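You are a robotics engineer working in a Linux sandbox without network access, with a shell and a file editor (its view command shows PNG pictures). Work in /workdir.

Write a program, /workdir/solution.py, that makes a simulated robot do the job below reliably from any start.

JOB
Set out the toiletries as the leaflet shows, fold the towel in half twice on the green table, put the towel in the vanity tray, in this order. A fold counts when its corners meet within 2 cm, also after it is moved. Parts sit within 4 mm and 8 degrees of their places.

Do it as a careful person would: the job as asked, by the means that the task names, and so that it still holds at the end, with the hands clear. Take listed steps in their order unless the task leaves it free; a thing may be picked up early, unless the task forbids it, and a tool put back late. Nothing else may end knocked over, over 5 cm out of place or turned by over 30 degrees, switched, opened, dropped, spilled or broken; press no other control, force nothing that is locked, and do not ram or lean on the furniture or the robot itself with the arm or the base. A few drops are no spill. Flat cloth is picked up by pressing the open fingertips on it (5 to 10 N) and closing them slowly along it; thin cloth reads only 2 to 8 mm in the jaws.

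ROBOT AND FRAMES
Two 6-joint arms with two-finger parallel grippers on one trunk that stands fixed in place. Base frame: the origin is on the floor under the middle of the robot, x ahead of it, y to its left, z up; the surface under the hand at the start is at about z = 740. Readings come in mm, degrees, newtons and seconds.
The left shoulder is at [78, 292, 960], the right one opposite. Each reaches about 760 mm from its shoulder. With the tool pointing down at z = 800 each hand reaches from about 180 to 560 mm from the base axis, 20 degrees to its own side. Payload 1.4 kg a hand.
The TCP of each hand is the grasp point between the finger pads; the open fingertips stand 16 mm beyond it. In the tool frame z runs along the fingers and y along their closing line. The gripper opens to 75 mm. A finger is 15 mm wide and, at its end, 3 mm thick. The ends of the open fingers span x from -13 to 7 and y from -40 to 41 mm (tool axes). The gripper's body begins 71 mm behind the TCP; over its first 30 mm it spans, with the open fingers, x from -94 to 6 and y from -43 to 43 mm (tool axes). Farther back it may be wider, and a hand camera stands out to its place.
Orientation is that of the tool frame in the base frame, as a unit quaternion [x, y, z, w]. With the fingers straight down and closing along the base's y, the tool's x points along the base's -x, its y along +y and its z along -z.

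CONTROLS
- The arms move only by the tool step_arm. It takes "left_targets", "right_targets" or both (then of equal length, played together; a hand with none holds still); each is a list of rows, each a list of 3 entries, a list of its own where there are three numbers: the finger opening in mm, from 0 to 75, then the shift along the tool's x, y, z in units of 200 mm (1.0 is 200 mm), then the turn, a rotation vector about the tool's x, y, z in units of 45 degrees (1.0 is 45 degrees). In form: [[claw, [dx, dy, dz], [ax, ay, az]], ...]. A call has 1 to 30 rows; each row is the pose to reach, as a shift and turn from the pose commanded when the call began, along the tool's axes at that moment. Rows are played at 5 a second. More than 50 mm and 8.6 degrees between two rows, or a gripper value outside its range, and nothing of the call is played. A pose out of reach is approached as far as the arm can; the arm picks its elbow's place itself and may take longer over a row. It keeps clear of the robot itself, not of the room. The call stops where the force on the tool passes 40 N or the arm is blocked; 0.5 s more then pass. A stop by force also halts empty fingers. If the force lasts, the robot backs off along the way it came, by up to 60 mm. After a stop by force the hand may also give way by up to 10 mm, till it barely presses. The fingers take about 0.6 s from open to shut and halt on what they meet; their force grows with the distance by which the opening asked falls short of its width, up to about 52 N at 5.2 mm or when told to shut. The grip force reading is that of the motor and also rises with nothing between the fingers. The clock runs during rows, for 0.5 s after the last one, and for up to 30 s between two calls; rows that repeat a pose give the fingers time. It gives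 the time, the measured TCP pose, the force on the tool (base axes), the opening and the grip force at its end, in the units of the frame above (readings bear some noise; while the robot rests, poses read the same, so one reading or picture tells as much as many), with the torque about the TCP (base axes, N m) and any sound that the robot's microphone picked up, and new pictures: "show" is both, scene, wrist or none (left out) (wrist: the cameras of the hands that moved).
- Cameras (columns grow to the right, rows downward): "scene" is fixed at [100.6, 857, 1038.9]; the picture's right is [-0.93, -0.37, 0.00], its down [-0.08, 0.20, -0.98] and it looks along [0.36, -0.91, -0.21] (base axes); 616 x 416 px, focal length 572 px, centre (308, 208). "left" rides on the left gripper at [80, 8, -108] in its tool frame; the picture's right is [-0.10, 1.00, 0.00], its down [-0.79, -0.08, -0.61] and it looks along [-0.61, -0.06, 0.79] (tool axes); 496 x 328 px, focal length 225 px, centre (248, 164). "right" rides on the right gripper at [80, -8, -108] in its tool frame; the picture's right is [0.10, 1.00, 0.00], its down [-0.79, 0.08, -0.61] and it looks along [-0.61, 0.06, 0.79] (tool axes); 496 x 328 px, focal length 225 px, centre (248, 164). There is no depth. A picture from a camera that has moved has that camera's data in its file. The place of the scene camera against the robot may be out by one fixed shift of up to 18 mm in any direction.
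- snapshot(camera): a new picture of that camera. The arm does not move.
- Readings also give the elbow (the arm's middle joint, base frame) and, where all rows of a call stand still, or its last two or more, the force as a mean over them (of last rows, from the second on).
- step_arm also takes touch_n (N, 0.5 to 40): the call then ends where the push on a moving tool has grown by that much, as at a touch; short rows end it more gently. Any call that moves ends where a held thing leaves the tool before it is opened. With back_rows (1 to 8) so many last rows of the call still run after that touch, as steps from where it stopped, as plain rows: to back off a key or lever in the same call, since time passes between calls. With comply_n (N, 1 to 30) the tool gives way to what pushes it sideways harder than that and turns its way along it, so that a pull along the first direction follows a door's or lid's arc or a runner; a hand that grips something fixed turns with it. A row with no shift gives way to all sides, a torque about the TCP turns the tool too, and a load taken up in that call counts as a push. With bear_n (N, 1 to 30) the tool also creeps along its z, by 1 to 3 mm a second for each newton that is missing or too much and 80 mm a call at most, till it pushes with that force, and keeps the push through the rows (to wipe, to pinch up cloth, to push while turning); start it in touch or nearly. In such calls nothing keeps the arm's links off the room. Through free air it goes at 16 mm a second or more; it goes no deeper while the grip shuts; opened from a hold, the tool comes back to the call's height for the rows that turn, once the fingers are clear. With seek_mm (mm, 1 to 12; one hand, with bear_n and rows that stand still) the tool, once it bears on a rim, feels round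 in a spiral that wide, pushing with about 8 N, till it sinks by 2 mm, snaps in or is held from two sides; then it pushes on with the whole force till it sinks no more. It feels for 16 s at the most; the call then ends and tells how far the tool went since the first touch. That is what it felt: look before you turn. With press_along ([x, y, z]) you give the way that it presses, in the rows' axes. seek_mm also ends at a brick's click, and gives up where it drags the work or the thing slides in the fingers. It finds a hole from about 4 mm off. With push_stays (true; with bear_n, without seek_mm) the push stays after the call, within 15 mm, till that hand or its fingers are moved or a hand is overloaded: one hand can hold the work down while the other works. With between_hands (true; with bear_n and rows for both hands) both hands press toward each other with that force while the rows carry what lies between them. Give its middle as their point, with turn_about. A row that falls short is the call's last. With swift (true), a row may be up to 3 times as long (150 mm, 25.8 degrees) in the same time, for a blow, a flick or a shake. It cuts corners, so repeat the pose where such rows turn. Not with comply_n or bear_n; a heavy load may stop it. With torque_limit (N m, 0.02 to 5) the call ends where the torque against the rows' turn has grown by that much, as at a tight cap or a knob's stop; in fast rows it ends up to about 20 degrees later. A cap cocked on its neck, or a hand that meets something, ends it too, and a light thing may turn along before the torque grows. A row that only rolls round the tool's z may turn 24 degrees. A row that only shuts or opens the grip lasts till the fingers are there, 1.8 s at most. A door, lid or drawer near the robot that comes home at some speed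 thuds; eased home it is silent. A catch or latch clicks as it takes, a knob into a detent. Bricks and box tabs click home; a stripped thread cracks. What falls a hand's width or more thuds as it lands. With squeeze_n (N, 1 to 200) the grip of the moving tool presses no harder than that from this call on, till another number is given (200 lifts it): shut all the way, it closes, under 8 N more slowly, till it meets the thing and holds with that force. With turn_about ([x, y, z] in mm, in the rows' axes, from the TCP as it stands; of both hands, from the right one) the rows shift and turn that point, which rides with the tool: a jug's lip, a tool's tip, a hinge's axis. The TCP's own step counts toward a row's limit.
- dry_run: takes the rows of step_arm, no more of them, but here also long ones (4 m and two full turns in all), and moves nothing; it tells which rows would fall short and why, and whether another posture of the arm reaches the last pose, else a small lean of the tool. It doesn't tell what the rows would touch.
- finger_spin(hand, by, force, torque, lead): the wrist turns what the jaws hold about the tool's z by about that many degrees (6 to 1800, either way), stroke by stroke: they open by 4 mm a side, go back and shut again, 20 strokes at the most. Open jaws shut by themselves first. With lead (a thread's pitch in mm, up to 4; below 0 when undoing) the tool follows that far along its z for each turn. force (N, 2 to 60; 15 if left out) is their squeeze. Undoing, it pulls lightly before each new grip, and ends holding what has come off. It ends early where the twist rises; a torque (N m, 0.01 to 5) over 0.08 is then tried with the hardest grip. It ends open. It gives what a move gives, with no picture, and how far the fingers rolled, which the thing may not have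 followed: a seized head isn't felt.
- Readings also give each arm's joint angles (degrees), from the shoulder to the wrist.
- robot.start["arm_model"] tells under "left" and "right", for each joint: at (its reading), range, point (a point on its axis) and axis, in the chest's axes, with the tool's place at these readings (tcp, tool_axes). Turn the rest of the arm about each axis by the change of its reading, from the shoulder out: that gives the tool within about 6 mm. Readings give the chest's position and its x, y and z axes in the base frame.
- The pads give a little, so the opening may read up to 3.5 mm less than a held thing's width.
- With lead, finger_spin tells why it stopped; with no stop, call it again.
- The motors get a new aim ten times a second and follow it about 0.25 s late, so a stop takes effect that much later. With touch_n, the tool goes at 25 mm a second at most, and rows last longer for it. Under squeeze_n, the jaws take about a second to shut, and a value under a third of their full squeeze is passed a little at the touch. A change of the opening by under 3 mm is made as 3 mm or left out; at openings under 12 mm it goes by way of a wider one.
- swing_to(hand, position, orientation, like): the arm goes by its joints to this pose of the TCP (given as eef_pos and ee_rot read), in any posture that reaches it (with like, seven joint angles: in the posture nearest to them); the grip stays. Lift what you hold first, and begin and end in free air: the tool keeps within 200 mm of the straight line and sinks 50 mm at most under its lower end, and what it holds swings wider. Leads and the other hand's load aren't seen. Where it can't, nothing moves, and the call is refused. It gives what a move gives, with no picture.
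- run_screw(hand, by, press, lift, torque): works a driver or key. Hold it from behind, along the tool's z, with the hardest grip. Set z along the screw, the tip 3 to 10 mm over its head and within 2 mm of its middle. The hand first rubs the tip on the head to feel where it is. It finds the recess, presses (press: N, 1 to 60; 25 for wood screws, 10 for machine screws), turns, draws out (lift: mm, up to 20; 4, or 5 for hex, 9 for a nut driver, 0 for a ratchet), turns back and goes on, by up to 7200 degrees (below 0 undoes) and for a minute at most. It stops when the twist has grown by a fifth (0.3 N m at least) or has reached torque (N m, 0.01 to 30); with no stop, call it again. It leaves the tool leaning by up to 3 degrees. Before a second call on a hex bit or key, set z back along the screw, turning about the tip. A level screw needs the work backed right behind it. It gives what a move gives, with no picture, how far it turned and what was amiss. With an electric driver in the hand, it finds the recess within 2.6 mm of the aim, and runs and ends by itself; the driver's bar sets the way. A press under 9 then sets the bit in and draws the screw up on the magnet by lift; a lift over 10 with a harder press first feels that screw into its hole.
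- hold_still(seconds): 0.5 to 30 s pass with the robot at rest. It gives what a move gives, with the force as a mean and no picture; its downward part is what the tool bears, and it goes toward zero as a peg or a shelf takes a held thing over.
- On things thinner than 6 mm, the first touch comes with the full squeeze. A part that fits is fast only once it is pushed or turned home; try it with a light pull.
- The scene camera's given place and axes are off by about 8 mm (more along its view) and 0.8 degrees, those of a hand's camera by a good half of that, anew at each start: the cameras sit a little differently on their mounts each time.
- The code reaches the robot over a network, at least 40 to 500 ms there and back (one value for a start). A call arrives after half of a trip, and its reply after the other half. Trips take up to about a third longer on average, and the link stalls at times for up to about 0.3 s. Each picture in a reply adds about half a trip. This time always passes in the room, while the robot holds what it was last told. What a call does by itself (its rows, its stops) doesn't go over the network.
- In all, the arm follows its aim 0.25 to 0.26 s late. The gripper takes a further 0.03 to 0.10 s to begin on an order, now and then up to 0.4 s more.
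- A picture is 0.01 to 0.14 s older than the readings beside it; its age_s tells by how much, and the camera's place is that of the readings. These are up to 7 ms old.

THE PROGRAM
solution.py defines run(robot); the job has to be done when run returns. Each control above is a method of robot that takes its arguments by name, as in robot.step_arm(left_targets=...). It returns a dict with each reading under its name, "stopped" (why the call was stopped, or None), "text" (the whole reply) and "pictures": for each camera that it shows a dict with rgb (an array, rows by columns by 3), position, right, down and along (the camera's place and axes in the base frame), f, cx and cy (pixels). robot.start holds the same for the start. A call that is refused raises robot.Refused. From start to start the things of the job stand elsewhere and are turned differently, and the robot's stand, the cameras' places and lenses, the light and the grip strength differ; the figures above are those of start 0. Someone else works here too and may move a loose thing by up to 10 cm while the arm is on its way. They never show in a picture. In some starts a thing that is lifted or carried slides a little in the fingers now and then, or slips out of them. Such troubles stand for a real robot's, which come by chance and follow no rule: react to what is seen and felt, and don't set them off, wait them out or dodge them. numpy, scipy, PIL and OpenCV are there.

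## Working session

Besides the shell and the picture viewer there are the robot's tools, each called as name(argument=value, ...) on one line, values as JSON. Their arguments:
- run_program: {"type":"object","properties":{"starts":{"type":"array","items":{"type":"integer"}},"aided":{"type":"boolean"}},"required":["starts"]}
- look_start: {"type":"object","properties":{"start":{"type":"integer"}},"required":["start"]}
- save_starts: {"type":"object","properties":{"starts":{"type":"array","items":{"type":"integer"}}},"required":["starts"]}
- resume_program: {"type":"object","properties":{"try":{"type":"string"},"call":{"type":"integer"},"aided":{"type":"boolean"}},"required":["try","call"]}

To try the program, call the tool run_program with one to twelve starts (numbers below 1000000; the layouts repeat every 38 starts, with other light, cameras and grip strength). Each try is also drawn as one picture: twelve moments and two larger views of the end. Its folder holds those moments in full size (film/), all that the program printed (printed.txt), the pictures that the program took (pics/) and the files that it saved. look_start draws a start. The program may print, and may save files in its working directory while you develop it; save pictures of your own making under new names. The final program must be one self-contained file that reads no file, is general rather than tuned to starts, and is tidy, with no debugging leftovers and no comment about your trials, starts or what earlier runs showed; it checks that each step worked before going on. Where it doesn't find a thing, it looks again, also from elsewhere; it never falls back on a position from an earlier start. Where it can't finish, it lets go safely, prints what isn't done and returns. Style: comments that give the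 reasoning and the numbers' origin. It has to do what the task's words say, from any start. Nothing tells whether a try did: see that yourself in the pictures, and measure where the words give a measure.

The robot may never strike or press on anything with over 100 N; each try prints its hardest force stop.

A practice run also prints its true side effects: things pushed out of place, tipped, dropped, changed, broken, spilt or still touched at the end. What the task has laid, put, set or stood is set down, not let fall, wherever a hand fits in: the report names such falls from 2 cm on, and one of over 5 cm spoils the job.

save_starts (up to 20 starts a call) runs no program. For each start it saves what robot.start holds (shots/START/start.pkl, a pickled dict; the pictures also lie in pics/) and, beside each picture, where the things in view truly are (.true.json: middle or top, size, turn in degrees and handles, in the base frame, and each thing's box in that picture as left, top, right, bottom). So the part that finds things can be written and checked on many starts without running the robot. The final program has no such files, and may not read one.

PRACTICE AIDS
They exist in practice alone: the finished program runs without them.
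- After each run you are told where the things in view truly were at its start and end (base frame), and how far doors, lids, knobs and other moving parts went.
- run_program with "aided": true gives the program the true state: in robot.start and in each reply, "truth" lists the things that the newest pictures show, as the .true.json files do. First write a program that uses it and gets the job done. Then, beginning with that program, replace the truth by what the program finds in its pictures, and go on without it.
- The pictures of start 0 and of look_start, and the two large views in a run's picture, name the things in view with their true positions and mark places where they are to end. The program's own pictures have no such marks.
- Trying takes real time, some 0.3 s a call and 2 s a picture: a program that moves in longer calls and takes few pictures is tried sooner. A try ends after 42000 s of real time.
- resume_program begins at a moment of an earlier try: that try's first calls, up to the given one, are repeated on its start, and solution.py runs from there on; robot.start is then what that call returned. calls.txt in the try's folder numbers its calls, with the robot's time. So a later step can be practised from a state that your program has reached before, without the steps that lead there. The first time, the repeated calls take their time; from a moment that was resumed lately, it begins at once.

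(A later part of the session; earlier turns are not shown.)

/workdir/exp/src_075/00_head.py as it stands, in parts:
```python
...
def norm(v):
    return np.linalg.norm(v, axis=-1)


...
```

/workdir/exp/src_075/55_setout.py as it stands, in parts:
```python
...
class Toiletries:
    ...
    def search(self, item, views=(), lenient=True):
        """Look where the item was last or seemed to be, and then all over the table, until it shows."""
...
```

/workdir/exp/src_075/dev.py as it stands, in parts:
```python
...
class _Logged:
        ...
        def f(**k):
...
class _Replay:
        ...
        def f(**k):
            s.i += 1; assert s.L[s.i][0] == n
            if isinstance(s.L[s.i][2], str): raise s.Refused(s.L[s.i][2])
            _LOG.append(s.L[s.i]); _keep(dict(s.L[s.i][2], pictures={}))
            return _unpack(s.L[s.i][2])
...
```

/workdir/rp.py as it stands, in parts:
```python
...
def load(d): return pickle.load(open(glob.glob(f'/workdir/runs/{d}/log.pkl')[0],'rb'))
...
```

```bash
cd /workdir && for s in 1081 1086 1083 1088; do echo == $s; grep -E "FOLD1|FOLD2|inset|widths|packet|STAGED|STOWED|pinched|laid|strip|down|over" runs/075_start$s/notes.txt | tail -22 | cut -c1-190; done
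```

```text
== 1081
[427] shot 3 cover 0.53 [[271. 532. 744.] [267. 136. 743.] [267. 160. 749.] [275. 534. 753.]] 0.51
[427]   widths [143.7 142. ]
[427] strip [[-8,207,4],[-12,-189,3],[-12,-165,9],[-4,209,13]]   D [4, 24]
[430]   inset 2 [10.5 -0.   0. ] True
[433]   inset 2 [ 7.5 17.5  0. ] True
[442] pinched [[-8,207,4],[-2,-184,10],[-9,-163,10],[-4,209,13]] tips [[34,-160,6]] D [4, 22]
[446] over [[-8,208,4],[-2,130,82],[-13,164,65],[-4,210,13]] tips [[31,160,72]] D [78, 44, 4, 36, 47]
[448] down [[-8,208,3],[3,-28,40],[0,-8,20],[4,2,8]] tips [[33,187,26]] D [30]
[451] FOLD2 [[-8,208,3],[-5,-9,22],[-1,-5,13],[4,2,7]]   D [14]
[459] shot 2 cover 0.25 [[271. 533. 743.] [266. 524. 765.] [270. 528. 756.] [275. 535. 750.]] 0.27
[459] packet [-82.6 518.  740. ] 90.00 [195.  144.9]
[462]   inset 4 [ -0.  -15.5   0. ] True
[482] shot 3 cover 0.24 [[271. 533. 743.] [266. 524. 765.] [270. 528. 756.] [275. 535. 750.]] 0.27
[482] packet [-85.5 518.2 740. ] 93.00 [190.7 143.2]
[496] shot 3 cover 0.24 [[316. 320. 743.] [309. 311. 764.] [315. 315. 756.] [320. 322. 750.]] 0.27
[496] packet [-42.4 303.2 740. ] 90.00 [190.1 142.2]
[496] STAGED mid [-37. 297.] axis 85 177 size 192 136 top 780.00 z0 2 [[-10,6,21],[-5,1,13],[2,-4,7]] D 15
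[505] pinched mid [-37. 296.] axis 87 176 size 180 130 top 789.00 z0 2 [[-10,7,22],[-4,0,13],[2,-4,7]] D 16
[508] laid mid [-45.  33.] axis 96 -177 size 172 129 top 803.00 z0 8 [[-16,11,23],[-9,1,13],[2,-2,8]] D 21
[522] shot 3 cover 0.25 [[291.  42. 749.] [282.  25. 773.] [291.  33. 762.] [293.  44. 757.]] 0.27
[522] packet [-46.1  31.2 740. ] 99.00 [194.8 149.9]
[523] STOWED mid [-45.  30.] axis 96 -173 size 183 138 top 790.00 z0 8 [[-16,11,24],[-9,1,13],[2,-2,8]] D 21
== 1086
[447] shot 2 cover 0.54 [[376. 441. 743.] [362.  48. 743.] [360.  63. 749.] [382. 452. 752.]] 0.52
[447]   widths [146.8 144.8]
[447] strip [[6,207,3],[-8,-186,3],[-10,-171,9],[12,218,12]]   D [13, 15]
[450]   inset 2 [ 7.98 -0.71  0.  ] True
[453]   inset 2 [ 0.8  11.48  0.  ] True
[462] pinched [[6,207,3],[1,-178,20],[-6,-167,19],[12,218,12]] tips [[42,-152,6]] D [13, 13]
[466] over [[6,207,3],[3,-60,95],[-6,-43,89],[6,11,9]] tips [[52,168,75]] D [71]
[468] down [[6,207,3],[6,-31,52],[0,1,46],[6,11,7]] tips [[54,194,30]] D [42]
[471] FOLD2 [[6,207,3],[-3,17,18],[-1,25,8],[6,11,4]]   D [25]
[479] shot 2 cover 0.26 [[376. 441. 743.] [373. 458. 761.] [375. 466. 751.] [382. 452. 747.]] 0.27
[479] packet [-125.7  536.2  740. ] 88.50 [203.3 144.7]
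[482]   inset 4 [-0.1 -4.   0. ] True
[502] shot 3 cover 0.26 [[376. 441. 743.] [373. 458. 761.] [375. 466. 751.] [382. 452. 747.]] 0.27
[502] packet [-129.2  538.7  740. ] 90.00 [200.7 141.7]
[517] shot 3 cover 0.26 [[453. 214. 743.] [450. 231. 761.] [453. 239. 751.] [459. 225. 747.]] 0.27
[517] packet [-51. 310. 740.] 88.50 [203.5 140.9]
[517] STAGED mid [-50. 307.] axis 88 179 size 199 133 top 778.00 z0 3 [[17,4,18],[25,1,8],[11,-6,4]] D 25
[526] pinched mid [-51. 308.] axis 88 176 size 194 126 top 779.00 z0 3 [[16,2,18],[25,1,8],[11,-7,4]] D 25
[529] laid mid [-44.  34.] axis 92 179 size 180 131 top 805.00 z0 9 [[13,3,22],[21,1,18],[8,-5,7]] D 21
[539] shot 2 cover 0.27 [[453. -64. 749.] [449. -51. 771.] [451. -43. 767.] [458. -56. 756.]] 0.26
[539] packet [-45.1  35.7 740. ] 93.00 [209.9 151. ]
[540] STOWED mid [-43.  31.] axis 92 -178 size 197 133 top 783.00 z0 9 [[13,3,22],[21,1,18],[8,-5,7]] D 21
== 1083
[735] shot 3 cover 0.54 [[146. 584. 747.] [288. 218. 743.] [274. 242. 758.] [147. 581. 752.]] 0.52
[735]   widths [144.3 143.2]
[735] strip [[-17,192,7],[-9,-201,3],[-14,-173,18],[-17,189,12]]   D [3, 28]
[738]   inset 2 [6.32 0.28 0.  ] True
[741]   inset 2 [-7.17 18.67  0.  ] True
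[750] pinched [[-17,192,7],[-1,-185,14],[-12,-164,17],[-17,189,12]] tips [[36,-169,7]] D [3, 23]
[754] over [[-17,192,7],[12,-63,73],[13,-23,28],[0,-3,6]] tips [[34,148,73]] D [64]
[756] down [[-17,192,7],[13,-25,33],[6,-15,10],[-1,-3,5]] tips [[34,172,28]] D [28]
[759] FOLD2 [[-18,192,6],[2,-13,18],[5,-16,9],[0,-3,5]]   D [16]
[770] shot 3 cover 0.25 [[145. 584. 746.] [151. 572. 764.] [155. 571. 755.] [146. 581. 751.]] 0.27
[770] packet [-35.4 478.5 740. ] 111.00 [194.8 143. ]
[773]   inset 4 [  7.67 -15.8    0.  ] True
[789] shot 3 cover 0.25 [[145. 584. 746.] [151. 572. 764.] [155. 571. 755.] [146. 581. 751.]] 0.27
[789] packet [-34.9 478.1 740. ] 111.00 [195.8 143. ]
[805] shot 3 cover 0.25 [[242. 411. 746.] [252. 402. 764.] [257. 403. 755.] [244. 408. 751.]] 0.27
[805] packet [-44.2 305.5 740. ] 136.50 [193.3 142. ]
[805] STAGED mid [-43. 303.] axis 136 -130 size 188 139 top 778.00 z0 6 [[-13,0,18],[-16,-5,9],[-4,1,5]] D 16
[813] pinched mid [-44. 307.] axis 136 -131 size 183 132 top 785.00 z0 6 [[-16,1,18],[-17,-4,9],[-4,1,5]] D 17
[816] laid mid [-40.  26.] axis 135 -132 size 171 131 top 803.00 z0 12 [[-16,0,17],[-19,-5,9],[-3,0,5]] D 19
[830] shot 3 cover 0.26 [[443. 212. 752.] [455. 201. 769.] [460. 202. 761.] [445. 210. 757.]] 0.25
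[830] packet [-41.7  29.3 740. ] 139.50 [198.3 148. ]
[831] STOWED mid [-39.  22.] axis 136 -132 size 192 132 top 792.00 z0 12 [[-16,0,17],[-19,-4,9],[-3,0,5]] D 19
== 1088
[355] shot 3 cover 0.53 [[257. 524. 743.] [258. 131. 743.] [257. 150. 749.] [260. 526. 756.]] 0.53
[355]   widths [143.2 142.1]
[355] strip [[-16,199,3],[-15,-194,3],[-16,-175,9],[-13,201,16]]   D [4, 19]
[358]   inset 2 [12. -0.  0.] True
[361]   inset 2 [ 1.5 15.5  0. ] True
[370] pinched [[-16,199,3],[-7,-189,11],[-16,-172,10],[-13,201,16]] tips [[31,-166,9]] D [4, 19]
[374] over [[-16,199,3],[7,-76,75],[-6,-44,67],[3,2,13]] tips [[28,151,73]] D [78]
[376] down [[-16,199,3],[32,-53,41],[0,-8,30],[2,2,8]] tips [[29,175,28]] D [63]
[379] FOLD2 [[-16,199,3],[-3,-8,20],[0,3,13],[2,2,7]]   D [11]
[390] shot 3 cover 0.24 [[257. 524. 743.] [254. 516. 763.] [257. 527. 756.] [259. 526. 750.]] 0.26
[390] packet [-136.   506.3  740. ] 91.50 [192.2 141.2]
[393]   inset 4 [  0.31 -12.     0.  ] True
[413] shot 3 cover 0.24 [[257. 524. 743.] [254. 516. 763.] [257. 527. 756.] [259. 526. 750.]] 0.26
[413] packet [-138.1  507.   740. ] 93.00 [187.9 139.7]
[427] shot 3 cover 0.25 [[352. 328. 743.] [349. 320. 763.] [352. 330. 756.] [355. 330. 750.]] 0.27
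[427] packet [-47.4 306.4 740. ] 88.50 [191.  141.1]
[427] STAGED mid [-42. 307.] axis 87 179 size 194 135 top 777.00 z0 3 [[-8,3,20],[2,0,13],[2,-3,7]] D 11
[436] pinched mid [-42. 308.] axis 88 179 size 189 123 top 784.00 z0 3 [[-11,4,19],[3,0,13],[3,-2,7]] D 15
[439] laid mid [-41.  35.] axis 91 -179 size 187 126 top 802.00 z0 9 [[-18,3,19],[0,-2,13],[-1,-3,7]] D 18
[452] shot 3 cover 0.25 [[348.  55. 749.] [345.  37. 768.] [350.  55. 762.] [351.  54. 756.]] 0.26
[452] packet [-44.5  33.6 740. ] 93.00 [198.6 146.9]
[453] STOWED mid [-41.  33.] axis 90 -178 size 191 133 top 785.00 z0 9 [[-18,3,19],[0,-2,13],[-1,-3,7]] D 18
```

```bash
cd /workdir && for i in 9 10 11 12 13 14 15 16 17 18 19; do echo "an$i: $(head -1 an$i.py | cut -c1-200)"; done; ls runs | sed 's/_start.*//' | uniq -c | tail -16 | tr '\n' ' '; sed -n '/FOLD1/,/FOLD2/p' runs/075_start1086/notes.txt | cut -c1-200; grep -B12 FOLD1 runs/075_start1086/notes.txt | cut -c1-200
```

```text
an9: from rp import *
an10: """measured insets (across, along) against truth"""
an11: import re,glob,sys,pickle,numpy as np
an12: import subprocess,re,sys,numpy as np
an13: """second fold: what predicts the result"""
an14: from rp import *
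an15: import re,sys,glob,numpy as np
an16: import sys,re,glob,numpy as np
an17: import sys,io,contextlib,numpy as np
an18: import sys,re,glob,numpy as np
an19: import sys,re,glob,numpy as np
      1 060       1 061       1 062       1 063      12 064      12 065       1 066       1 067       1 068      12 069       8 070      12 071      12 072      12 073      12 074      12 075 [437] FOLD1 [[6,207,3],[-8,-186,3],[-10,-171,9],[12,218,12]]   D [13, 15]
[447] shot 2 cover 0.54 [[376. 441. 743.] [362.  48. 743.] [360.  63. 749.] [382. 452. 752.]] 0.52
[447]   widths [146.8 144.8]
[447] strip [[6,207,3],[-8,-186,3],[-10,-171,9],[12,218,12]]   D [13, 15]
[450]   corner left [371.2 455.4 742.8] -50.30 [0.75 1.  ]
[450]   inset 2 [ 7.98 -0.71  0.  ] True
[453]   corner left [360.   45.6 742.8] 40.90 [0.84 1.  ]
[453]   inset 2 [ 0.8  11.48  0.  ] True
[461]   pinch left [ 9.12 -2.97 -1.34] gap 5.10 [ 2.5 -4.6  5.5] pitch 0 felt -0.49
[462] pinched [[6,207,3],[1,-178,20],[-6,-167,19],[12,218,12]] tips [[42,-152,6]] D [13, 13]
[464]   led left [ 6.57 -3.13  3.8 ] [0 0 0] gap 4.30
[466] over [[6,207,3],[3,-60,95],[-6,-43,89],[6,11,9]] tips [[52,168,75]] D [71]
[467]   led left [ 6.84 -3.91  4.86] [0 0 0] gap 4.30
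[468] down [[6,207,3],[6,-31,52],[0,1,46],[6,11,7]] tips [[54,194,30]] D [42]
[471] FOLD2 [[6,207,3],[-3,17,18],[-1,25,8],[6,11,4]]   D [25]
[424]   led right [-0.5  -0.39 -0.16] [ 0 20  8] gap 3.10
[426] hanging [[-110,202,54],[-80,-189,40],[-94,-201,315],[-97,191,325]] tips [[-93,177,318],[-91,-179,319]] D [17, 18]
[427]   led left [5.74 2.71 7.07] [0 0 0] gap 2.30
[427]   led right [-2.03  1.   -0.91] [ 0 20 16] gap 3.10
[428]   led left [3.2  2.81 3.34] [0 0 0] gap 2.30
[428]   led right [ 0.65  2.11 -1.85] [ 0 20  0] gap 3.10
[432]   corner left [371.6 448.3 742.8] -48.80 [0.87 1.  ]
[432]   corner right [359.7  48.9 742.8] 43.80 [0.88 1.  ]
[433] coming back [[7,206,3],[-7,-187,3],[54,-202,76],[59,194,91]] tips [[58,181,82],[56,-176,79]] D [53, 63]
[434]   led left [6.07 5.29 4.09] [0 0 0] gap 2.30
[434]   led right [1.39 0.37 1.48] [ 0 20  0] gap 3.10
[434] down [[6,207,3],[-8,-186,3],[-1,-167,23],[24,215,32]] tips [[21,202,22],[6,-144,21]] D [20, 20]
[437] FOLD1 [[6,207,3],[-8,-186,3],[-10,-171,9],[12,218,12]]   D [13, 15]
```

```bash
cd /workdir && for v in 064 069 072 074; do echo == $v; grep -n -E "short = |self.span\(SIZE\[0\] - |DOUBLE, CREASE|STRIP\[1\] / 3" exp/src_$v/60_towel.py | cut -c1-170; done
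```

```text
== 064
14:SHEET, DOUBLE, CREASE = Grip(21, 43, 1, 0), Grip(28, 48, 2, 0), Grip(35, 58, 4, 0)
635:        left, right = np.array([left, right]) + STRIP[1] / 3 * heading(inward - 90)  # the creased side is stiff and follows
== 069
14:SHEET, DOUBLE, CREASE = Grip(21, 43, 1, 0), Grip(28, 48, 2, 0), Grip(35, 58, 4, 0)
645:        left, right = np.array([left, right]) + STRIP[1] / 3 * heading(inward - 90)
656:        short = depth + 4.5  # the outline is that of the second layer, which stands out beyond the first
== 072
14:SHEET, DOUBLE, CREASE = Grip(21, 43, 1, 0), Grip(28, 48, 2, 0), Grip(35, 58, 4, 0)
605:        hold.places = self.span(SIZE[0] - 10, 12)
650:        left, right = [left, right] + np.outer(STRIP[1] / 3 + np.array([3, 0]), heading(inward - 90))
661:        short = depth + 3.5  # the outline is that of the second layer, which stands out beyond the first
== 074
14:SHEET, DOUBLE, CREASE = Grip(21, 43, 1, 0), Grip(28, 48, 2, 0), Grip(35, 58, 4, 0)
605:        hold.places = self.span(SIZE[0] - 10, 12)
651:        left, right = [left, right] + np.outer(STRIP[1] / 3 + np.array([2, 0]), heading(inward - 90))
662:        short = depth + 4.5  # the outline is that of the second layer, which stands out beyond the first
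```

```bash
cd /workdir && cat an13.py; echo ------; cat an19.py; echo -----; python3 an8.py 069 070 071 072 073 074 075
```

```text
"""second fold: what predicts the result"""
import re,sys,glob,numpy as np
np.set_printoptions(precision=1,suppress=True,linewidth=180)
R=[];N=[]
for r in sys.argv[1:]:
  for d in sorted(glob.glob(f'runs/{r}_start*')):
    S={}
    for l in open(d+'/notes.txt'):
        m=re.match(r'\[\d+\] (FOLD1|pinched|down|FOLD2) (\[\[\S+)(?: tips (\S+))?',l)
        g=re.search(r'pinch left .* gap (\S+)',l)
        if g: gap=float(g[1])
        g=re.search(r'\] site \[(.*?)\] (\S+)',l)
        if g: site=np.r_[np.array(g[1].split(),float)[:2],float(g[2])]
        if m:
            S[m[1]]=np.array(eval(m[2]),float); S[m[1]+'t']=np.array(eval(m[3]),float)[0] if m[3] else None
            if m[1]=='FOLD2':
                P=S['FOLD1']; L=sorted(np.flatnonzero(P[:,1]>0),key=lambda i:P[i,2]); mate={0:1,1:0,2:3,3:2}; o=[L[0],L[1],mate[L[1]],mate[L[0]]]
                Q=S['FOLD2'].copy(); Q[1:]+=Q[0]; Q=Q[o]; P=P[o]
                if np.abs(Q-Q[0]).max()>50: continue
                N.append(d[5:]); R.append(np.r_[(P[1]-P[0])[:2],(P[2]-P[3])[:2],(S['pinchedt']-P[3])[:2],S['downt']-np.r_[Q[0,:2],0],gap,(P[3]-P[0])[0],(Q[2]-Q[0])[:2],(Q[3]-Q[0])[:2],site])
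R=np.array(R)
if len(R)<14:
    for n,r in zip(N,R): print(n,r.round().astype(int))
names='Lx Ly Rx Ry px py dx dy dz gap skew ix iy tx ty sx sy syaw'.split()
print(names); print(R.mean(0)); print(R.std(0))
C=np.corrcoef(R.T)
np.set_printoptions(precision=2)
for k in range(11,15): print(names[k],' '.join('%s %.2f'%(n,c) for n,c in zip(names,C[k]) if .35<abs(c)<1))
x=R[:,6]-R[:,4]; y=R[:,5]+R[:,7]
print('pred x',x.std(),'res top',(R[:,13]-x).std(),'inner',(R[:,11]-x-R[:,2]).std(),'pred y',y.std(),'res top',(R[:,14]-y).std(),'inner',(R[:,12]-y+R[:,3]).std())
------
import sys,re,glob,numpy as np
np.set_printoptions(linewidth=200,suppress=True,precision=1)
rows=[]
for run in sys.argv[1:]:
  for d in sorted(glob.glob(f'runs/{run}_start*')):
    I=None
    for l in open(d+'/notes.txt'):
        m=re.match(r'\[\d+\] site \[.*?\] (\S+)',l)
        if m: y=np.radians(float(m[1])); M=np.array([[np.cos(y),-np.sin(y)],[np.sin(y),np.cos(y)]])
        m=re.match(r'\[(\d+)\] strip (\[\[.*?\]\])',l)
        if m: C=np.array(eval(m[2]),float); I=[]
        m=re.search(r'inset 2 \[(.*)\]',l)
        if m and I is not None:
            I.append(np.array(m[1].split(),float)[:2]@M)
            if len(I)==2:
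                L=sorted(np.flatnonzero(C[:,1]>0),key=lambda i:C[i,2]); mate={0:1,1:0,2:3,3:2}; o=[L[0],L[1],mate[L[1]],mate[L[0]]]
                rows.append(np.r_[(C[o[1]]-C[o[0]])[:2],I[0],(C[o[2]]-C[o[3]])[:2],I[1]]); I=None
R=np.array(rows)
print('a true:read',' '.join('%d:%d'%(r[1],r[3]) for r in R[np.argsort(R[:,1])]))
print('b true:read',' '.join('%d:%d'%(r[5],r[7]) for r in R[np.argsort(R[:,5])]))
print('ax',' '.join('%d:%d'%(r[0],r[2]) for r in R[np.argsort(R[:,0])]))
print('bx',' '.join('%d:%d'%(r[4],r[6]) for r in R[np.argsort(R[:,4])]))
-----
069_start1012 [ 4 14 -1 15] [ 3 13 -2 16 -2  8] 16 [ 3 12 -2 11 -4  3] 12
069_start1013 [ 3 11 -6 11] [ 3 11 -6 15  0  7] 16 [ 2  9 -6 12 -6  3] 13
069_start1014 [ 1 11 -2 12] [ 1 11  3 20  0  7] 20 [ 1  7  3 15 -2  4] 15
069_start1015 [ 4  8 -1 21] [ 4  8  4  1 -4 -2] 12 [  4   7   3  -1  -9 -11] 22
069_start1022 [ 4  7 -3 20] [ 2  7 -1  1  3 -2] 9 [ 4  0  4  0  3 -5] 5
069_start1024 [ 0  6 -1 10] [-1  6  2 18 -3  4] 18 [ 1  1  4 10 -2 -2] 13
069_start1025 [ 1 10 -3 11] [ 2 10  0 14 -3  0] 14 [ 3  6  5  8  0 -3] 12
069_start1026 [10 -4  2 14] [12 -3 -2 12 -3  0] 20 [ 4  4 -2  6 -6 -7] 14
069_start1027 [  0   5 -13  13] [-1  6 -7  7  6 -5] 17 [  0   0  -5   2   3 -12] 16
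069_start1028 [ 4  8 -3 14] [ 3  8  0 14 -4  2] 14 [ 5  8  0 11 -5  0] 12
069_start1045 [  4   9 -16  18] [ 1  8 -8 13  3  0] 17 [ 3  5 -5 10  2 -1] 13
069_start1060 [ 5 10 -3 20] [ 3  9  1 14 11  6] 14 [ 4 11  1 14  5  8] 14
070_start1029 [-2 -5 -1 12] [ -3  -3  -1   5  -5 -11] 16 [ -1  -2   3   3  -4 -19] 23
070_start1030 [-4 -3  0  9] [-5 -3  0  8 -4 -9] 17 [-3 -3  2  6 -2 -9] 15
070_start1031 [ 0 -4  0  8] [-1 -2  0 11 -6 -5] 17 [-1 -3  0  6 -5 -8] 14
070_start1032 [-4  1 -2  6] [ -4   1   1  10  -4 -10] 20 [ -1   0   6   6   0 -11] 18
070_start1033 [ 2 -2 -6 10] [ 1 -3 -8  8 -8 -8] 16 [  2  -3  -6   3  -8 -11] 14
070_start1034 [-4 -3 -1 10] [ -4  -3  -3   4  -5 -11] 15 [ -1  -2   0   0  -4 -14] 14
070_start1035 [ 3 -3 -2  8] [  0  -3   2   5  -5 -11] 17 [  0  -3   2   2  -9 -15] 20
070_start1036 [-2 -5 -1  9] [-2 -3  3  9 -1 -9] 18 [ -2  -5   4   5  -3 -12] 18
071_start1037 [ 4  4  1 15] [ 4  4  3 20 -5 10] 20 [ 3  4  2 19 -6  8] 19
071_start1038 [ 1  2  1 17] [ 1  2  4 19 -1  6] 19 [ 2  2  6 17 -1  4] 18
071_start1039 [  2   4 -12  15] [  1   3 -14   6  -7  -5] 15 [  2   1 -10   4  -9  -7] 13
071_start1040 [ 1  3 -1 20] [ 0  4  1 17  0 10] 17 [ 1  1  4 13  1  5] 13
071_start1041 [ 3  0 -4 18] [ 3  1 -3 13 -8  3] 13 [ 4 -2 -1  8 -7 -3] 12
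071_start1042 [-2  4 -4 11] [-3  5 -4 15 -6  1] 15 [-1  3  0  9 -4 -2] 11
071_start1043 [ 1  1 -1 21] [  0   2  -5   9 -11  -3] 13 [  0  -1  -2   3 -11  -8] 14
071_start1044 [ 0  2  0 11] [-1  3  3 19 -2  4] 19 [ 0 -1  6 16 -2  1] 18
071_start1046 [ 1  3  2 17] [ 0  2 -4  8 -6 -5] 13 [ 2  3 -1  6 -7 -3] 10
071_start1047 [ 1  5  1 13] [  0   6  -3  18 -12   7] 18 [  1   2  -3  13 -12   2] 14
071_start1048 [ 3  5 -3 12] [ 3  5 -6 15 -3  9] 16 [ 4  6 -5 13 -4  5] 13
072_start1049 [ 1  2  0 14] [ 1  2  9 13  5  0] 15 [ 2 -2 11  7  5 -5] 13
072_start1050 [ 2  4 -3 18] [2 5 2 8 3 0] 8 [ 3  3  4  6  3 -2] 8
072_start1051 [ 1  3 -3 16] [ 1  4  5 17  3  7] 17 [ 1  1  7 13  3  3] 14
072_start1052 [ 1  6 -3 11] [ 0  6  6 18  4  6] 18 [ 0  2  8 13  5  2] 15
072_start1053 [ 0  1  1 25] [  0   0   0 -11  -1  -5] 11 [  0  -3   1 -17  -6 -15] 17
072_start1054 [ 1  4 -5 14] [ 0  4  2 16  2  1] 16 [ 2  0  3  9 -3 -3] 13
072_start1055 [ 0  5 -2 13] [ 0  5  3 14  2  0] 14 [-1  1  2  7  0 -6] 13
072_start1056 [ 2  7 -5 14] [ 2  7  4 17  5  4] 17 [ 1  2  6 10  3 -1] 11
072_start1057 [ 3  6  0 15] [ 2  6  9 15  5  8] 17 [ 2  4  8 10  4  5] 12
072_start1058 [ 0 -4  1 12] [-4 -3  4 11 -4 -4] 17 [-2 -2  4  7 -2 -6] 14
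072_start1059 [ 1  2 -2 20] [ 1  2 -1  7 -4 -4] 11 [ 2  0  2  3 -3 -3] 7
072_start1061 [-1 -1 -2 15] [-2  1  3 10  0 -2] 12 [ 0  0  5  5  2 -5] 10
073_start1062 [-3  0  2 11] [-3  0  4 12 -4 -5] 18 [ -3  -2   2   6  -5 -10] 17
073_start1063 [-4  6  1 12] [-4  5  5 13 -1 -1] 15 [-1  3  9  7  2 -3] 12
073_start1064 [ 1  5 -2 20] [ 1  5 -3 11 -4  2] 11 [ 1  1  0  3 -5 -7] 11
073_start1066 [ 5  8  3 19] [ 5  8  1  1 -4  0] 12 [  2   6  -2  -2 -12  -2] 16
073_start1067 [ 1  7 -8 17] [  1   7 -10   7  -5  -2] 12 [ 1  3 -9  3 -7 -7] 12
073_start1068 [-2 -1 -3 24] [-3 -1 -1  0  0 -7] 7 [ 0 -1  2  1  0 -9] 10
073_start1069 [-1  1 -1  9] [-2  2 -5  8 -3 -8] 16 [ -1   1  -4   3  -9 -13] 16
073_start1070 [-1  5 -2 12] [-1  5  1 16  0  0] 16 [ 0  2  3  9  0 -5] 14
073_start1071 [ 1  3 -2 13] [ 1  4  6 16  3  1] 17 [ 2  1  7 10  4 -3] 13
073_start1072 [-3  1 -8 21] [ -4   1  -4   0   3 -14] 16 [ -1  -5   1  -5   4 -18] 18
073_start1073 [ 2  3 -3 21] [2 4 5 9 7 2] 10 [ 3  5  4 10  2  4] 10
074_start1065 [-1  2  4  9] [-2  3  4 11 -2 -5] 17 [  2  -2  12   3   4 -13] 17
074_start1069 [ 1  5 -3 14] [ 1  6  1 17  0  3] 17 [ 1  1  1  8 -1 -5] 13
074_start1074 [ 4  5 -3 17] [ 3  5  1 11 -1 -3] 14 [ 3  2  2  6 -1 -6] 12
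074_start1075 [ 3  7  0 15] [ 2  8 -4 15 -6  4] 15 [ 3  4  0  9 -3 -2] 11
074_start1076 [ 3  1 -1 20] [ 2  1  4  1  0 -4] 6 [ 5  0  8  0  1 -3] 8
074_start1077 [ 1  1  0 20] [ 1  1 -1  4 -5 -5] 9 [ 1 -1  2  3 -6 -5] 11
074_start1078 [  7 -24  -4  17] [  7 -23  -3   0  -1 -10] 25 [ 10 -19  -4  -1  -5 -11] 22
074_start1079 [ 2  6 -3 16] [ 2  6  4 10 -2 -2] 13 [ 3  2  4  6 -1 -4] 11
074_start1080 [ 3  3 -6 21] [ 3  2 -3 -6 -5 -8] 12 [  4  -1   2 -13  -1 -12] 13
074_start1081 [ 0  4 -2 11] [-1  4  0 11  0 -1] 12 [ 1  3  4  9  0 -5] 14
074_start1082 [ 1  3 -7 15] [ 1  2 -3  9  4  0] 11 [ 2  3 -3  8 -3 -1] 9
075_start1031 [ 3  6 -7 17] [ 3  6 -3 12  3  6] 12 [ 3  4 -2  7  0  1] 7
075_start1061 [ 0  4 -4 13] [-2  5  2 15 -2  0] 15 [-1  1  3  8 -2 -5] 13
075_start1065 [ 1  4 -2 16] [ 0  5  4 16  2  6] 16 [ 1  2  6 12  2  1] 13
075_start1078 [-1  3 -4 18] [-2  3 -3 11 -2  1] 11 [-1  2  1  8 -1 -3] 11
075_start1081 [ 4  2  0 24] [ 4  2 -1 -5 -5 -9] 14 [  2   2  -1  -9 -11 -16] 22
075_start1083 [ 0 -3 -5 28] [  0  -3   5 -16   2 -13] 16 [  0  -3   4 -19   0 -16] 19
075_start1084 [-1  4 -4 14] [ 0  4  5 15 -1 -2] 18 [ 1  1  7  9  0 -5] 15
075_start1085 [ 6 -6 -3 15] [ 6 -6 -6  7 -8 -6] 17 [ 1  1 -4  4 -9 -8] 13
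075_start1086 [ 6 11 -2 15] [ 6 11 -1 25 -3 17] 25 [ 5  8 -1 21 -3 13] 21
075_start1087 [-1 -1 -5 21] [-2  1  8 -1  1 -8] 10 [  1  -3  12 -10   8 -15] 17
075_start1088 [ 3  2 -1 19] [ 2  2  0  3 -3 -8] 11 [  3  -1   2   0  -3 -18] 18
075_start1098 [-1 -1 -4 22] [ -1  -1   0   4   1 -10] 14 [  1  -2   3   2  -1 -11] 13
[ 1.2  2.8 -2.5 15.4  0.7  3.1  0.1  9.9 -1.5 -1.2 15.3  1.4  1.2  1.8  5.7 -2.2 -4.9 14.3]
[2.6 5.2 3.3 4.5 2.8 4.9 4.3 7.3 4.1 6.3 3.5 2.1 4.2 4.4 7.1 4.4 6.7 3.6]
```

```bash
cd /workdir && python3 an19.py 071 072 073 074 075; cat > an20.py <<'E'
"""what the program can know before the second fold, against how it ends"""
import sys,re,glob,numpy as np,pickle
np.set_printoptions(linewidth=200,suppress=True,precision=1)
rows=[];names=[]
num=lambda s:np.array(s.split(),float)
for run in sys.argv[1:]:
  for d in sorted(glob.glob(f'runs/{run}_start*')):
    last={};cs=[];I=[];P_=[]
    for l in open(d+'/notes.txt'):
        m=re.match(r'\[\d+\] site \[.*?\] (\S+)',l)
        if m: y=np.radians(float(m[1])); M=np.array([[np.cos(y),-np.sin(y)],[np.sin(y),np.cos(y)]])
        m=re.search(r'corner (left|right) \[(.*?)\]',l)
        if m: cs.append(num(m[2])[:2]@M)
        m=re.search(r'inset \d \[(.*?)\]',l)
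        if m: I.append((cs[-1],num(m[1])[:2]@M))
        m=re.search(r'packet \[.*?\] \S+ \[(.*?)\]',l)
        if m: P_.append(num(m[1]))
        m=re.match(r'\[\d+\] (FOLD1|FOLD2|STAGED|STOWED) .*?(\[\[.*\]\])',l)
        if m:
            if m[1]=='FOLD1': last={}; lower=cs[-2:]; upper=cs[-4:-2]; I=[]; P_=[]
            last[m[1]]=np.array(eval(m[2]),float)
        if m and m[1]=='STOWED' and len(last)==4 and len(I)==3:
            P=last['FOLD1']; L=sorted(np.flatnonzero(P[:,1]>0),key=lambda i:P[i,2])
            mate={0:1,1:0,2:3,3:2}; o=[L[0],L[1],mate[L[1]],mate[L[0]]]
            Q=last['FOLD2'].copy(); Q[0]=0; Q=(Q[o]-Q[o[0]])[:,:2]
            S=np.r_[[[0,0,0]],last['STOWED']]; S=(S[o]-S[o[0]]); S=np.c_[-S[:,1],S[:,0]]
            names.append(d[5:]); rows.append(dict(a=(P[o[1]]-P[o[0]])[:2],b=(P[o[2]]-P[o[3]])[:2],Q=Q,S=S,lower=np.array(lower),upper=np.array(upper),
               cl=I[0][0],cr=I[1][0],il=I[0][1],ir=I[1][1],cp=I[2][0],ip=I[2][1],packet=P_,blen=np.linalg.norm((P[o[0]]-P[o[3]])[:2])))
pickle.dump((names,rows),open('an20.pkl','wb'))
for n,r in zip(names,rows):
    print(n[:3],n[-4:],'a %3d b %3d | dl %5.1f len %5.1f il %4.1f ir %4.1f | dp %5.1f ip %5.1f %5.1f pk %3d | Q'%(r['a'][1],r['b'][1],r['cl'][1]-r['lower'][0,1],np.linalg.norm(r['cl']-r['cr']),r['il'][1],r['ir'][1],r['cp'][1]-r['cl'][1],*r['ip'],r['packet'][0][0]),r['Q'][1:,1].astype(int),r['S'][1:,1].astype(int))
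E
python3 an20.py 071 072 073 074 075
```

```text
a true:read -24:-4 -6:0 -4:-3 -3:-1 -2:-2 -1:0 -1:0 -1:0 -1:0 0:0 0:-1 1:-1 1:-1 1:0 1:0 1:0 1:0 2:0 2:0 2:0 2:0 2:0 2:0 2:0 3:0 3:0 3:0 3:0 3:0 3:-1 3:0 3:0 4:0 4:0 4:0 4:0 4:0 4:0 4:0 4:0 4:0 4:0 5:0 5:0 5:0 5:0 5:0 5:0 5:0 6:0 6:0 6:0 6:0 6:0 6:0 6:0 7:0 7:0 7:0 7:0 8:0 11:0
b true:read 9:3 9:2 11:3 11:11 11:5 11:7 11:8 12:8 12:11 12:5 12:12 13:9 13:10 13:7 13:7 14:10 14:9 14:12 14:12 14:11 15:6 15:11 15:10 15:8 15:11 15:9 15:10 15:6 16:17 16:13 16:15 16:14 17:11 17:14 17:9 17:16 17:45 17:8 17:14 18:11 18:12 18:13 18:0 19:15 19:19 20:13 20:17 20:11 20:18 20:18 21:13 21:13 21:18 21:17 21:18 22:16 24:17 24:20 25:22 26:20 27:24 28:19
ax -4:1 -3:3 -3:0 -2:0 -2:5 -1:9 -1:2 -1:3 -1:5 -1:4 -1:2 -1:4 -1:3 -1:7 -1:5 0:7 0:6 0:4 0:6 0:6 0:6 0:6 1:8 1:6 1:6 1:4 1:5 1:4 1:6 1:6 1:8 1:5 1:8 1:8 1:10 1:3 1:5 1:6 1:8 1:8 2:4 2:10 2:12 2:9 2:7 2:9 3:9 3:10 3:12 3:7 3:8 3:7 3:6 3:10 4:10 4:9 4:10 5:10 6:10 6:7 7:9 8:16
bx -12:0 -8:0 -8:0 -7:0 -7:0 -6:0 -5:1 -5:0 -5:0 -5:0 -5:0 -4:10 -4:0 -4:3 -4:3 -4:4 -4:1 -4:0 -4:3 -3:1 -3:0 -3:5 -3:0 -3:0 -3:2 -3:1 -3:2 -3:1 -3:0 -2:5 -2:0 -2:4 -2:13 -2:3 -2:7 -2:0 -2:1 -2:6 -2:0 -1:2 -1:1 -1:1 -1:2 -1:6 -1:6 0:4 0:0 0:10 0:7 0:42 0:8 0:1 1:1 1:2 1:2 1:7 1:4 1:5 2:5 2:13 3:2 4:9
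071 1037 a   4 b  15 | dl   5.4 len 402.9 il -0.2 ir 11.0 | dp   7.1 ip   1.1  -6.0 pk 206 | Q [ 4 20 10] [ 4 19  8]
071 1038 a   2 b  17 | dl   3.3 len 404.5 il -0.2 ir  9.9 | dp  13.0 ip  -0.5 -13.0 pk 204 | Q [ 2 19  6] [ 2 17  4]
071 1039 a   4 b  15 | dl  -3.6 len 403.8 il  0.4 ir  6.5 | dp  -0.4 ip   4.3 -11.6 pk 204 | Q [ 3  6 -5] [ 1  4 -7]
071 1040 a   3 b  20 | dl   3.8 len 407.2 il  0.1 ir 13.6 | dp   6.6 ip   0.9  -7.5 pk 202 | Q [ 4 17 10] [ 1 13  5]
071 1041 a   0 b  18 | dl  -3.7 len 401.6 il  0.9 ir 13.3 | dp   5.8 ip   0.7  -9.0 pk 205 | Q [ 1 13  3] [-2  8 -3]
071 1042 a   4 b  11 | dl   0.3 len 402.9 il -0.0 ir 11.5 | dp   4.1 ip   0.2 -13.5 pk 204 | Q [ 5 15  1] [ 3  9 -2]
071 1043 a   1 b  21 | dl  -4.1 len 403.6 il -0.2 ir 13.3 | dp   0.8 ip   0.2  -7.5 pk 203 | Q [ 2  9 -3] [-1  3 -8]
071 1044 a   2 b  11 | dl   0.3 len 396.9 il  0.0 ir  3.0 | dp  10.5 ip   0.4 -16.0 pk 203 | Q [ 3 19  4] [-1 16  1]
071 1046 a   3 b  17 | dl   1.6 len 397.4 il -0.2 ir 16.4 | dp  -0.2 ip   0.4 -11.0 pk 203 | Q [ 2  8 -5] [ 3  6 -3]
071 1047 a   5 b  13 | dl   6.6 len 401.3 il  0.0 ir  7.0 | dp  11.0 ip   0.7  -9.0 pk 201 | Q [ 6 18  7] [ 2 13  2]
071 1048 a   5 b  12 | dl   1.3 len 400.8 il  0.0 ir 12.0 | dp   7.9 ip   5.0   0.0 pk 202 | Q [ 5 15  9] [ 6 13  5]
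072 1049 a   2 b  14 | dl   1.6 len 401.6 il -0.1 ir 10.8 | dp   3.8 ip   3.4 -12.7 pk 202 | Q [ 2 13  0] [-2  7 -5]
072 1050 a   4 b  18 | dl   4.7 len 405.6 il -0.2 ir 13.0 | dp   0.4 ip   2.0  -9.0 pk 202 | Q [5 8 0] [ 3  6 -2]
072 1051 a   3 b  16 | dl   6.3 len 407.9 il -1.1 ir 14.0 | dp   7.9 ip   0.5 -10.0 pk 202 | Q [ 4 17  7] [ 1 13  3]
072 1052 a   6 b  11 | dl  -1.7 len 397.1 il  0.1 ir  5.1 | dp   9.9 ip   3.9 -14.0 pk 202 | Q [ 6 18  6] [ 2 13  2]
072 1053 a   1 b  25 | dl   2.3 len 407.6 il -0.3 ir 22.4 | dp  -1.3 ip   0.1 -12.0 pk 195 | Q [  0 -11  -5] [ -3 -17 -15]
072 1054 a   4 b  14 | dl   3.1 len 401.4 il -0.1 ir 13.0 | dp   5.3 ip   0.8 -17.5 pk 204 | Q [ 4 16  1] [ 0  9 -3]
072 1055 a   5 b  13 | dl  -1.4 len 397.9 il -0.3 ir 10.2 | dp   3.9 ip   3.2  -9.8 pk 203 | Q [ 5 14  0] [ 1  7 -6]
072 1056 a   7 b  14 | dl   1.4 len 403.2 il -0.2 ir 11.5 | dp   3.2 ip   3.0 -15.5 pk 206 | Q [ 7 17  4] [ 2 10 -1]
072 1057 a   6 b  15 | dl   4.6 len 405.6 il -0.2 ir  9.9 | dp   4.6 ip   5.7  -5.3 pk 203 | Q [ 6 15  8] [ 4 10  5]
072 1058 a  -4 b  12 | dl  -1.0 len 405.0 il -3.0 ir  8.5 | dp   0.6 ip   0.0 -14.0 pk 200 | Q [-3 11 -4] [-2  7 -6]
072 1059 a   2 b  20 | dl  -0.8 len 400.5 il  0.1 ir 17.0 | dp  -0.2 ip   0.4 -11.0 pk 201 | Q [ 2  7 -4] [ 0  3 -3]
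072 1061 a  -1 b  15 | dl  -4.7 len 401.9 il  0.0 ir 11.0 | dp   5.3 ip   1.5 -13.0 pk 203 | Q [ 1 10 -2] [ 0  5 -5]
073 1062 a   0 b  11 | dl   0.1 len 401.9 il -1.0 ir  8.0 | dp   5.2 ip   0.0 -16.0 pk 202 | Q [ 0 12 -5] [ -2   6 -10]
073 1063 a   6 b  12 | dl   0.4 len 398.8 il  0.0 ir  5.0 | dp   4.3 ip   0.0 -13.5 pk 202 | Q [ 5 13 -1] [ 3  7 -3]
073 1064 a   5 b  20 | dl   1.6 len 409.1 il -0.1 ir 11.9 | dp   1.0 ip   0.9  -6.0 pk 200 | Q [ 5 11  2] [ 1  3 -7]
073 1066 a   8 b  19 | dl   6.8 len 411.1 il -0.2 ir 19.5 | dp   0.0 ip   0.5 -13.0 pk 195 | Q [8 1 0] [ 6 -2 -2]
073 1067 a   7 b  17 | dl   0.7 len 398.0 il  0.0 ir 14.0 | dp  -0.1 ip   0.3 -10.0 pk 200 | Q [ 7  7 -2] [ 3  3 -7]
073 1068 a  -1 b  24 | dl   0.1 len 397.8 il -0.3 ir 20.4 | dp   1.8 ip   4.4  -7.4 pk 198 | Q [-1  0 -7] [-1  1 -9]
073 1069 a   1 b   9 | dl   0.6 len 401.0 il -1.6 ir  3.0 | dp   2.2 ip   0.0 -11.5 pk 204 | Q [ 2  8 -8] [  1   3 -13]
073 1070 a   5 b  12 | dl   4.2 len 408.3 il  0.0 ir 11.0 | dp   3.3 ip   3.0 -12.5 pk 203 | Q [ 5 16  0] [ 2  9 -5]
073 1071 a   3 b  13 | dl   2.5 len 401.7 il  0.0 ir  7.5 | dp   6.2 ip   4.6 -14.1 pk 204 | Q [ 4 16  1] [ 1 10 -3]
073 1072 a   1 b  21 | dl  -3.7 len 401.2 il -1.0 ir 18.5 | dp   0.4 ip   2.6 -16.6 pk 200 | Q [  1   0 -14] [ -5  -5 -18]
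073 1073 a   3 b  21 | dl  -0.6 len 403.2 il -0.4 ir 13.8 | dp   0.9 ip   6.7  -4.4 pk 203 | Q [4 9 2] [ 5 10  4]
074 1065 a   2 b   9 | dl  -5.3 len 396.8 il  0.0 ir  3.0 | dp   3.0 ip   0.6 -15.0 pk 203 | Q [ 3 11 -5] [ -2   3 -13]
074 1069 a   5 b  14 | dl   2.9 len 403.0 il -0.2 ir 12.0 | dp   8.9 ip   0.7 -12.0 pk 203 | Q [ 6 17  3] [ 1  8 -5]
074 1074 a   5 b  17 | dl   0.8 len 398.2 il  0.0 ir 14.5 | dp   1.4 ip   0.0  -8.5 pk 198 | Q [ 5 11 -3] [ 2  6 -6]
074 1075 a   7 b  15 | dl   5.8 len 406.2 il -0.4 ir 10.1 | dp  -3.7 ip   3.0  -2.0 pk 196 | Q [ 8 15  4] [ 4  9 -2]
074 1076 a   1 b  20 | dl   6.1 len 408.2 il -0.2 ir 19.0 | dp  -3.4 ip   0.1  -9.0 pk 194 | Q [ 1  1 -4] [ 0  0 -3]
074 1077 a   1 b  20 | dl  -4.3 len 398.4 il  0.1 ir 18.0 | dp   1.4 ip   0.7 -12.0 pk 195 | Q [ 1  4 -5] [-1  3 -5]
074 1078 a -24 b  17 | dl   0.5 len 401.2 il -4.2 ir  8.9 | dp   1.5 ip   9.6 -13.8 pk 194 | Q [-23   0 -10] [-19  -1 -11]
074 1079 a   6 b  16 | dl   2.1 len 401.9 il  0.0 ir 14.5 | dp   1.1 ip   0.3 -11.0 pk 203 | Q [ 6 10 -2] [ 2  6 -4]
074 1080 a   3 b  21 | dl   3.4 len 405.8 il  0.4 ir 18.0 | dp  -3.1 ip   0.4 -11.0 pk 197 | Q [ 2 -6 -8] [ -1 -13 -12]
074 1081 a   4 b  11 | dl  -2.7 len 401.8 il  0.0 ir  7.0 | dp   4.6 ip   3.8  -7.6 pk 200 | Q [ 4 11 -1] [ 3  9 -5]
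074 1082 a   3 b  15 | dl   3.6 len 405.4 il  0.1 ir  9.0 | dp  -0.9 ip   1.1 -10.5 pk 201 | Q [2 9 0] [ 3  8 -1]
075 1031 a   6 b  17 | dl   5.1 len 402.4 il -0.2 ir 11.0 | dp   0.6 ip   5.9  -3.2 pk 201 | Q [ 6 12  6] [4 7 1]
075 1061 a   4 b  13 | dl   0.3 len 401.9 il  0.0 ir  9.0 | dp   4.9 ip   0.0 -16.0 pk 199 | Q [ 5 15  0] [ 1  8 -5]
075 1065 a   4 b  16 | dl   4.1 len 406.1 il -0.3 ir 16.0 | dp   5.5 ip   1.6  -8.1 pk 204 | Q [ 5 16  6] [ 2 12  1]
075 1078 a   3 b  18 | dl   0.3 len 402.4 il -0.1 ir 12.0 | dp   2.8 ip  -0.2  -7.0 pk 197 | Q [ 3 11  1] [ 2  8 -3]
075 1081 a   2 b  24 | dl   1.3 len 409.3 il  0.0 ir 17.5 | dp   0.9 ip   0.0 -15.5 pk 195 | Q [ 2 -5 -9] [  2  -9 -16]
075 1083 a  -3 b  28 | dl  -7.7 len 403.9 il -1.9 ir 20.0 | dp   0.4 ip   1.8 -17.5 pk 194 | Q [ -3 -16 -13] [ -3 -19 -16]
075 1084 a   4 b  14 | dl   1.5 len 401.2 il  0.0 ir  9.0 | dp   9.1 ip   0.0 -18.0 pk 201 | Q [ 4 15 -2] [ 1  9 -5]
075 1085 a  -6 b  15 | dl   5.5 len 403.7 il -0.3 ir  7.0 | dp   0.2 ip   0.3 -12.0 pk 195 | Q [-6  7 -6] [ 1  4 -8]
075 1086 a  11 b  15 | dl   7.1 len 410.0 il -0.7 ir 11.5 | dp  13.7 ip  -0.1  -4.0 pk 203 | Q [11 25 17] [ 8 21 13]
075 1087 a  -1 b  21 | dl  -1.1 len 401.4 il -0.0 ir 18.5 | dp  -0.6 ip   0.8 -14.0 pk 192 | Q [ 1 -1 -8] [ -3 -10 -15]
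075 1088 a   2 b  19 | dl  -3.6 len 398.1 il  0.0 ir 15.5 | dp   0.5 ip   0.3 -12.0 pk 192 | Q [ 2  3 -8] [ -1   0 -18]
075 1098 a  -1 b  22 | dl  -8.9 len 400.3 il -0.0 ir 17.0 | dp   0.4 ip   0.3 -19.0 pk 192 | Q [ -1   4 -10] [ -2   2 -11]
```

```bash
cd /workdir && cat > an21.py <<'E'
import pickle,numpy as np
np.set_printoptions(linewidth=200,suppress=True,precision=2)
N,R=pickle.load(open('an20.pkl','rb'))
keep=[i for i,n in enumerate(N) if n!='074_start1078']; N=[N[i] for i in keep]; R=[R[i] for i in keep]
g=lambda f:np.array([f(r) for r in R])
S=g(lambda r:r['S']); Q=g(lambda r:r['Q'])
short=np.array([{'071':0.5,'072':3.5,'073':3.5}.get(n[:3],4.5) for n in N])
print('run means',{k:S[[n[:3]==k for n in N],2:,1].mean().round(1) for k in sorted({n[:3] for n in N})})
S[:,2:,1]-=(4.5-short)[:,None]; Q[:,2:,1]-=(4.5-short)[:,None]
ir=g(lambda r:r['ir'][1]); dl=g(lambda r:r['cl'][1]-r['lower'][0,1]); ln=g(lambda r:np.linalg.norm(r['cl']-r['cr'])); a=g(lambda r:r['a'][1]); b=g(lambda r:r['b'][1])
ll=g(lambda r:np.linalg.norm(r['lower'][0]-r['lower'][1])); lu=g(lambda r:np.linalg.norm(r['upper'][0]-r['upper'][1]))
def reg(name,y,**X):
    A=np.c_[np.ones(len(y)),np.array([x-x.mean() for x in X.values()]).T]; c=np.linalg.lstsq(A,y,rcond=None)[0]
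    print(name,'sd %.1f ->'%y.std(),'%.1f'%(y-A@c).std(),dict(zip(['1']+list(X),c.round(2).tolist())))
    return A@c
print('means ir dl ln ll lu',ir.mean(),dl.mean(),ln.mean(),ll.mean(),lu.mean(),ll.std(),lu.std())
reg('a',a,dl=dl,ln=ln); reg('b',b,ir=ir); reg('b',b,ir=ir,ll=ll,lu=lu); reg('b',b,ll=ll,lu=lu); reg('a',a,ll=ll,lu=lu)
for nm,y in (('Q3',Q[:,2,1]),('Q4',Q[:,3,1]),('S3',S[:,2,1]),('S4',S[:,3,1]),('mid',S[:,2:,1].mean(1)-S[:,:2,1].mean(1))):
    reg(nm,y,a=a,b=b); reg(nm,y,ir=ir); p=reg(nm,y,ir=ir,dl=dl); reg(nm,y,ir=ir,dl=dl,ln=ln); reg(nm,y,k=np.maximum(ir-13,0),dl=dl)
D=lambda X:np.linalg.norm(X[:,:,None]-X[:,None],axis=-1).max((1,2))
def show(t,shift):
    X=S.copy(); X[:,2:,1]+=shift[:,None]; d=D(X); print(t,'mean %.1f'%d.mean(),np.sort(d)[-8:].round(1))
for c in (-2,0,2): show('const %d'%c,np.zeros(len(S))+c)
for k in (0.5,1,1.5,2):
  for c in (-1,0,1): show('knee %.1f %d'%(k,c),k*np.maximum(ir-13,0)+c)
show('knee+dl',1.7*np.maximum(ir-13,0)-0.7*(dl-1))
show('lin',0.7*(ir-11))
E
python3 an21.py
```

```text
run means {'071': np.float64(5.6), '072': np.float64(1.5), '073': np.float64(-1.3), '074': np.float64(-0.8), '075': np.float64(-2.0)}
means ir dl ln ll lu 12.238059742930309 0.9711162185435833 402.7985147020168 399.8396807731427 397.08358634748805 3.088376934339518 4.837364600083182
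a sd 3.0 -> 2.6 {'1': 3.0, 'dl': 0.43, 'ln': -0.11}
b sd 4.2 -> 2.1 {'1': 16.36, 'ir': 0.77}
b sd 4.2 -> 1.9 {'1': 16.36, 'ir': 0.72, 'll': 0.28, 'lu': 0.1}
b sd 4.2 -> 3.6 {'1': 16.36, 'll': 0.27, 'lu': 0.34}
a sd 3.0 -> 2.7 {'1': 3.0, 'll': -0.33, 'lu': -0.11}
Q3 sd 7.5 -> 4.6 {'1': 8.73, 'a': 0.78, 'b': -1.16}
Q3 sd 7.5 -> 5.7 {'1': 8.73, 'ir': -1.04}
Q3 sd 7.5 -> 5.1 {'1': 8.73, 'ir': -1.01, 'dl': 0.7}
Q3 sd 7.5 -> 5.1 {'1': 8.73, 'ir': -0.95, 'dl': 0.86, 'ln': -0.3}
Q3 sd 7.5 -> 3.9 {'1': 8.73, 'k': -2.37, 'dl': 0.51}
Q4 sd 5.7 -> 4.2 {'1': -1.75, 'a': 1.13, 'b': -0.29}
Q4 sd 5.7 -> 5.5 {'1': -1.75, 'ir': -0.39}
Q4 sd 5.7 -> 4.3 {'1': -1.75, 'ir': -0.35, 'dl': 0.93}
Q4 sd 5.7 -> 4.2 {'1': -1.75, 'ir': -0.38, 'dl': 0.87, 'ln': 0.1}
Q4 sd 5.7 -> 3.8 {'1': -1.75, 'k': -1.04, 'dl': 0.84}
S3 sd 7.4 -> 5.2 {'1': 4.36, 'a': 0.7, 'b': -1.02}
S3 sd 7.4 -> 6.0 {'1': 4.36, 'ir': -0.94}
S3 sd 7.4 -> 5.4 {'1': 4.36, 'ir': -0.91, 'dl': 0.69}
S3 sd 7.4 -> 5.3 {'1': 4.36, 'ir': -0.83, 'dl': 0.89, 'ln': -0.37}
S3 sd 7.4 -> 4.4 {'1': 4.36, 'k': -2.17, 'dl': 0.52}
S4 sd 6.1 -> 5.0 {'1': -5.57, 'a': 1.03, 'b': -0.27}
S4 sd 6.1 -> 5.9 {'1': -5.57, 'ir': -0.35}
S4 sd 6.1 -> 4.8 {'1': -5.57, 'ir': -0.31, 'dl': 0.95}
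S4 sd 6.1 -> 4.8 {'1': -5.57, 'ir': -0.3, 'dl': 0.98, 'ln': -0.04}
S4 sd 6.1 -> 4.4 {'1': -5.57, 'k': -0.96, 'dl': 0.87}
mid sd 5.7 -> 4.4 {'1': -1.15, 'a': 0.57, 'b': -0.62}
mid sd 5.7 -> 5.0 {'1': -1.15, 'ir': -0.58}
mid sd 5.7 -> 4.4 {'1': -1.15, 'ir': -0.56, 'dl': 0.63}
mid sd 5.7 -> 4.3 {'1': -1.15, 'ir': -0.51, 'dl': 0.75, 'ln': -0.22}
mid sd 5.7 -> 3.8 {'1': -1.15, 'k': -1.4, 'dl': 0.52}
const -2 mean 13.9 [18.8 18.8 19.  20.  20.2 21.4 21.4 23.9]
const 0 mean 13.7 [17.5 17.9 18.  18.7 19.4 19.4 21.  22.2]
const 2 mean 13.7 [17.1 17.5 17.5 17.5 17.9 18.7 20.6 23. ]
knee 0.5 -1 mean 13.4 [17.  17.5 17.7 17.9 17.9 18.7 20.  21.2]
knee 0.5 0 mean 13.4 [16.7 17.  17.  17.5 17.9 18.7 20.4 21. ]
knee 0.5 1 mean 13.4 [16.1 16.8 17.  17.5 17.9 18.7 19.7 22. ]
knee 1.0 -1 mean 13.1 [17.  17.  17.5 17.9 17.9 18.7 19.5 20. ]
knee 1.0 0 mean 13.1 [16.3 17.  17.  17.5 17.9 18.7 18.7 21. ]
knee 1.0 1 mean 13.2 [16.8 17.  17.1 17.5 17.9 18.  18.7 22. ]
knee 1.5 -1 mean 13.0 [17.  17.  17.5 17.9 17.9 17.9 18.7 20. ]
knee 1.5 0 mean 13.0 [17.  17.  17.2 17.5 17.5 17.9 18.7 21. ]
knee 1.5 1 mean 13.2 [16.6 16.8 17.  17.5 17.9 18.5 18.7 22. ]
knee 2.0 -1 mean 13.1 [17.  17.  17.5 17.9 17.9 18.  18.7 20. ]
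knee 2.0 0 mean 13.2 [16.3 17.  17.  17.5 17.9 18.7 18.9 21. ]
knee 2.0 1 mean 13.4 [16.8 17.  17.  17.5 17.9 18.7 19.9 22. ]
knee+dl mean 12.9 [16.7 16.8 16.8 17.  17.5 17.8 17.9 18.7]
lin mean 13.3 [17.  17.5 18.7 18.7 18.7 19.  21.4 22.1]
```

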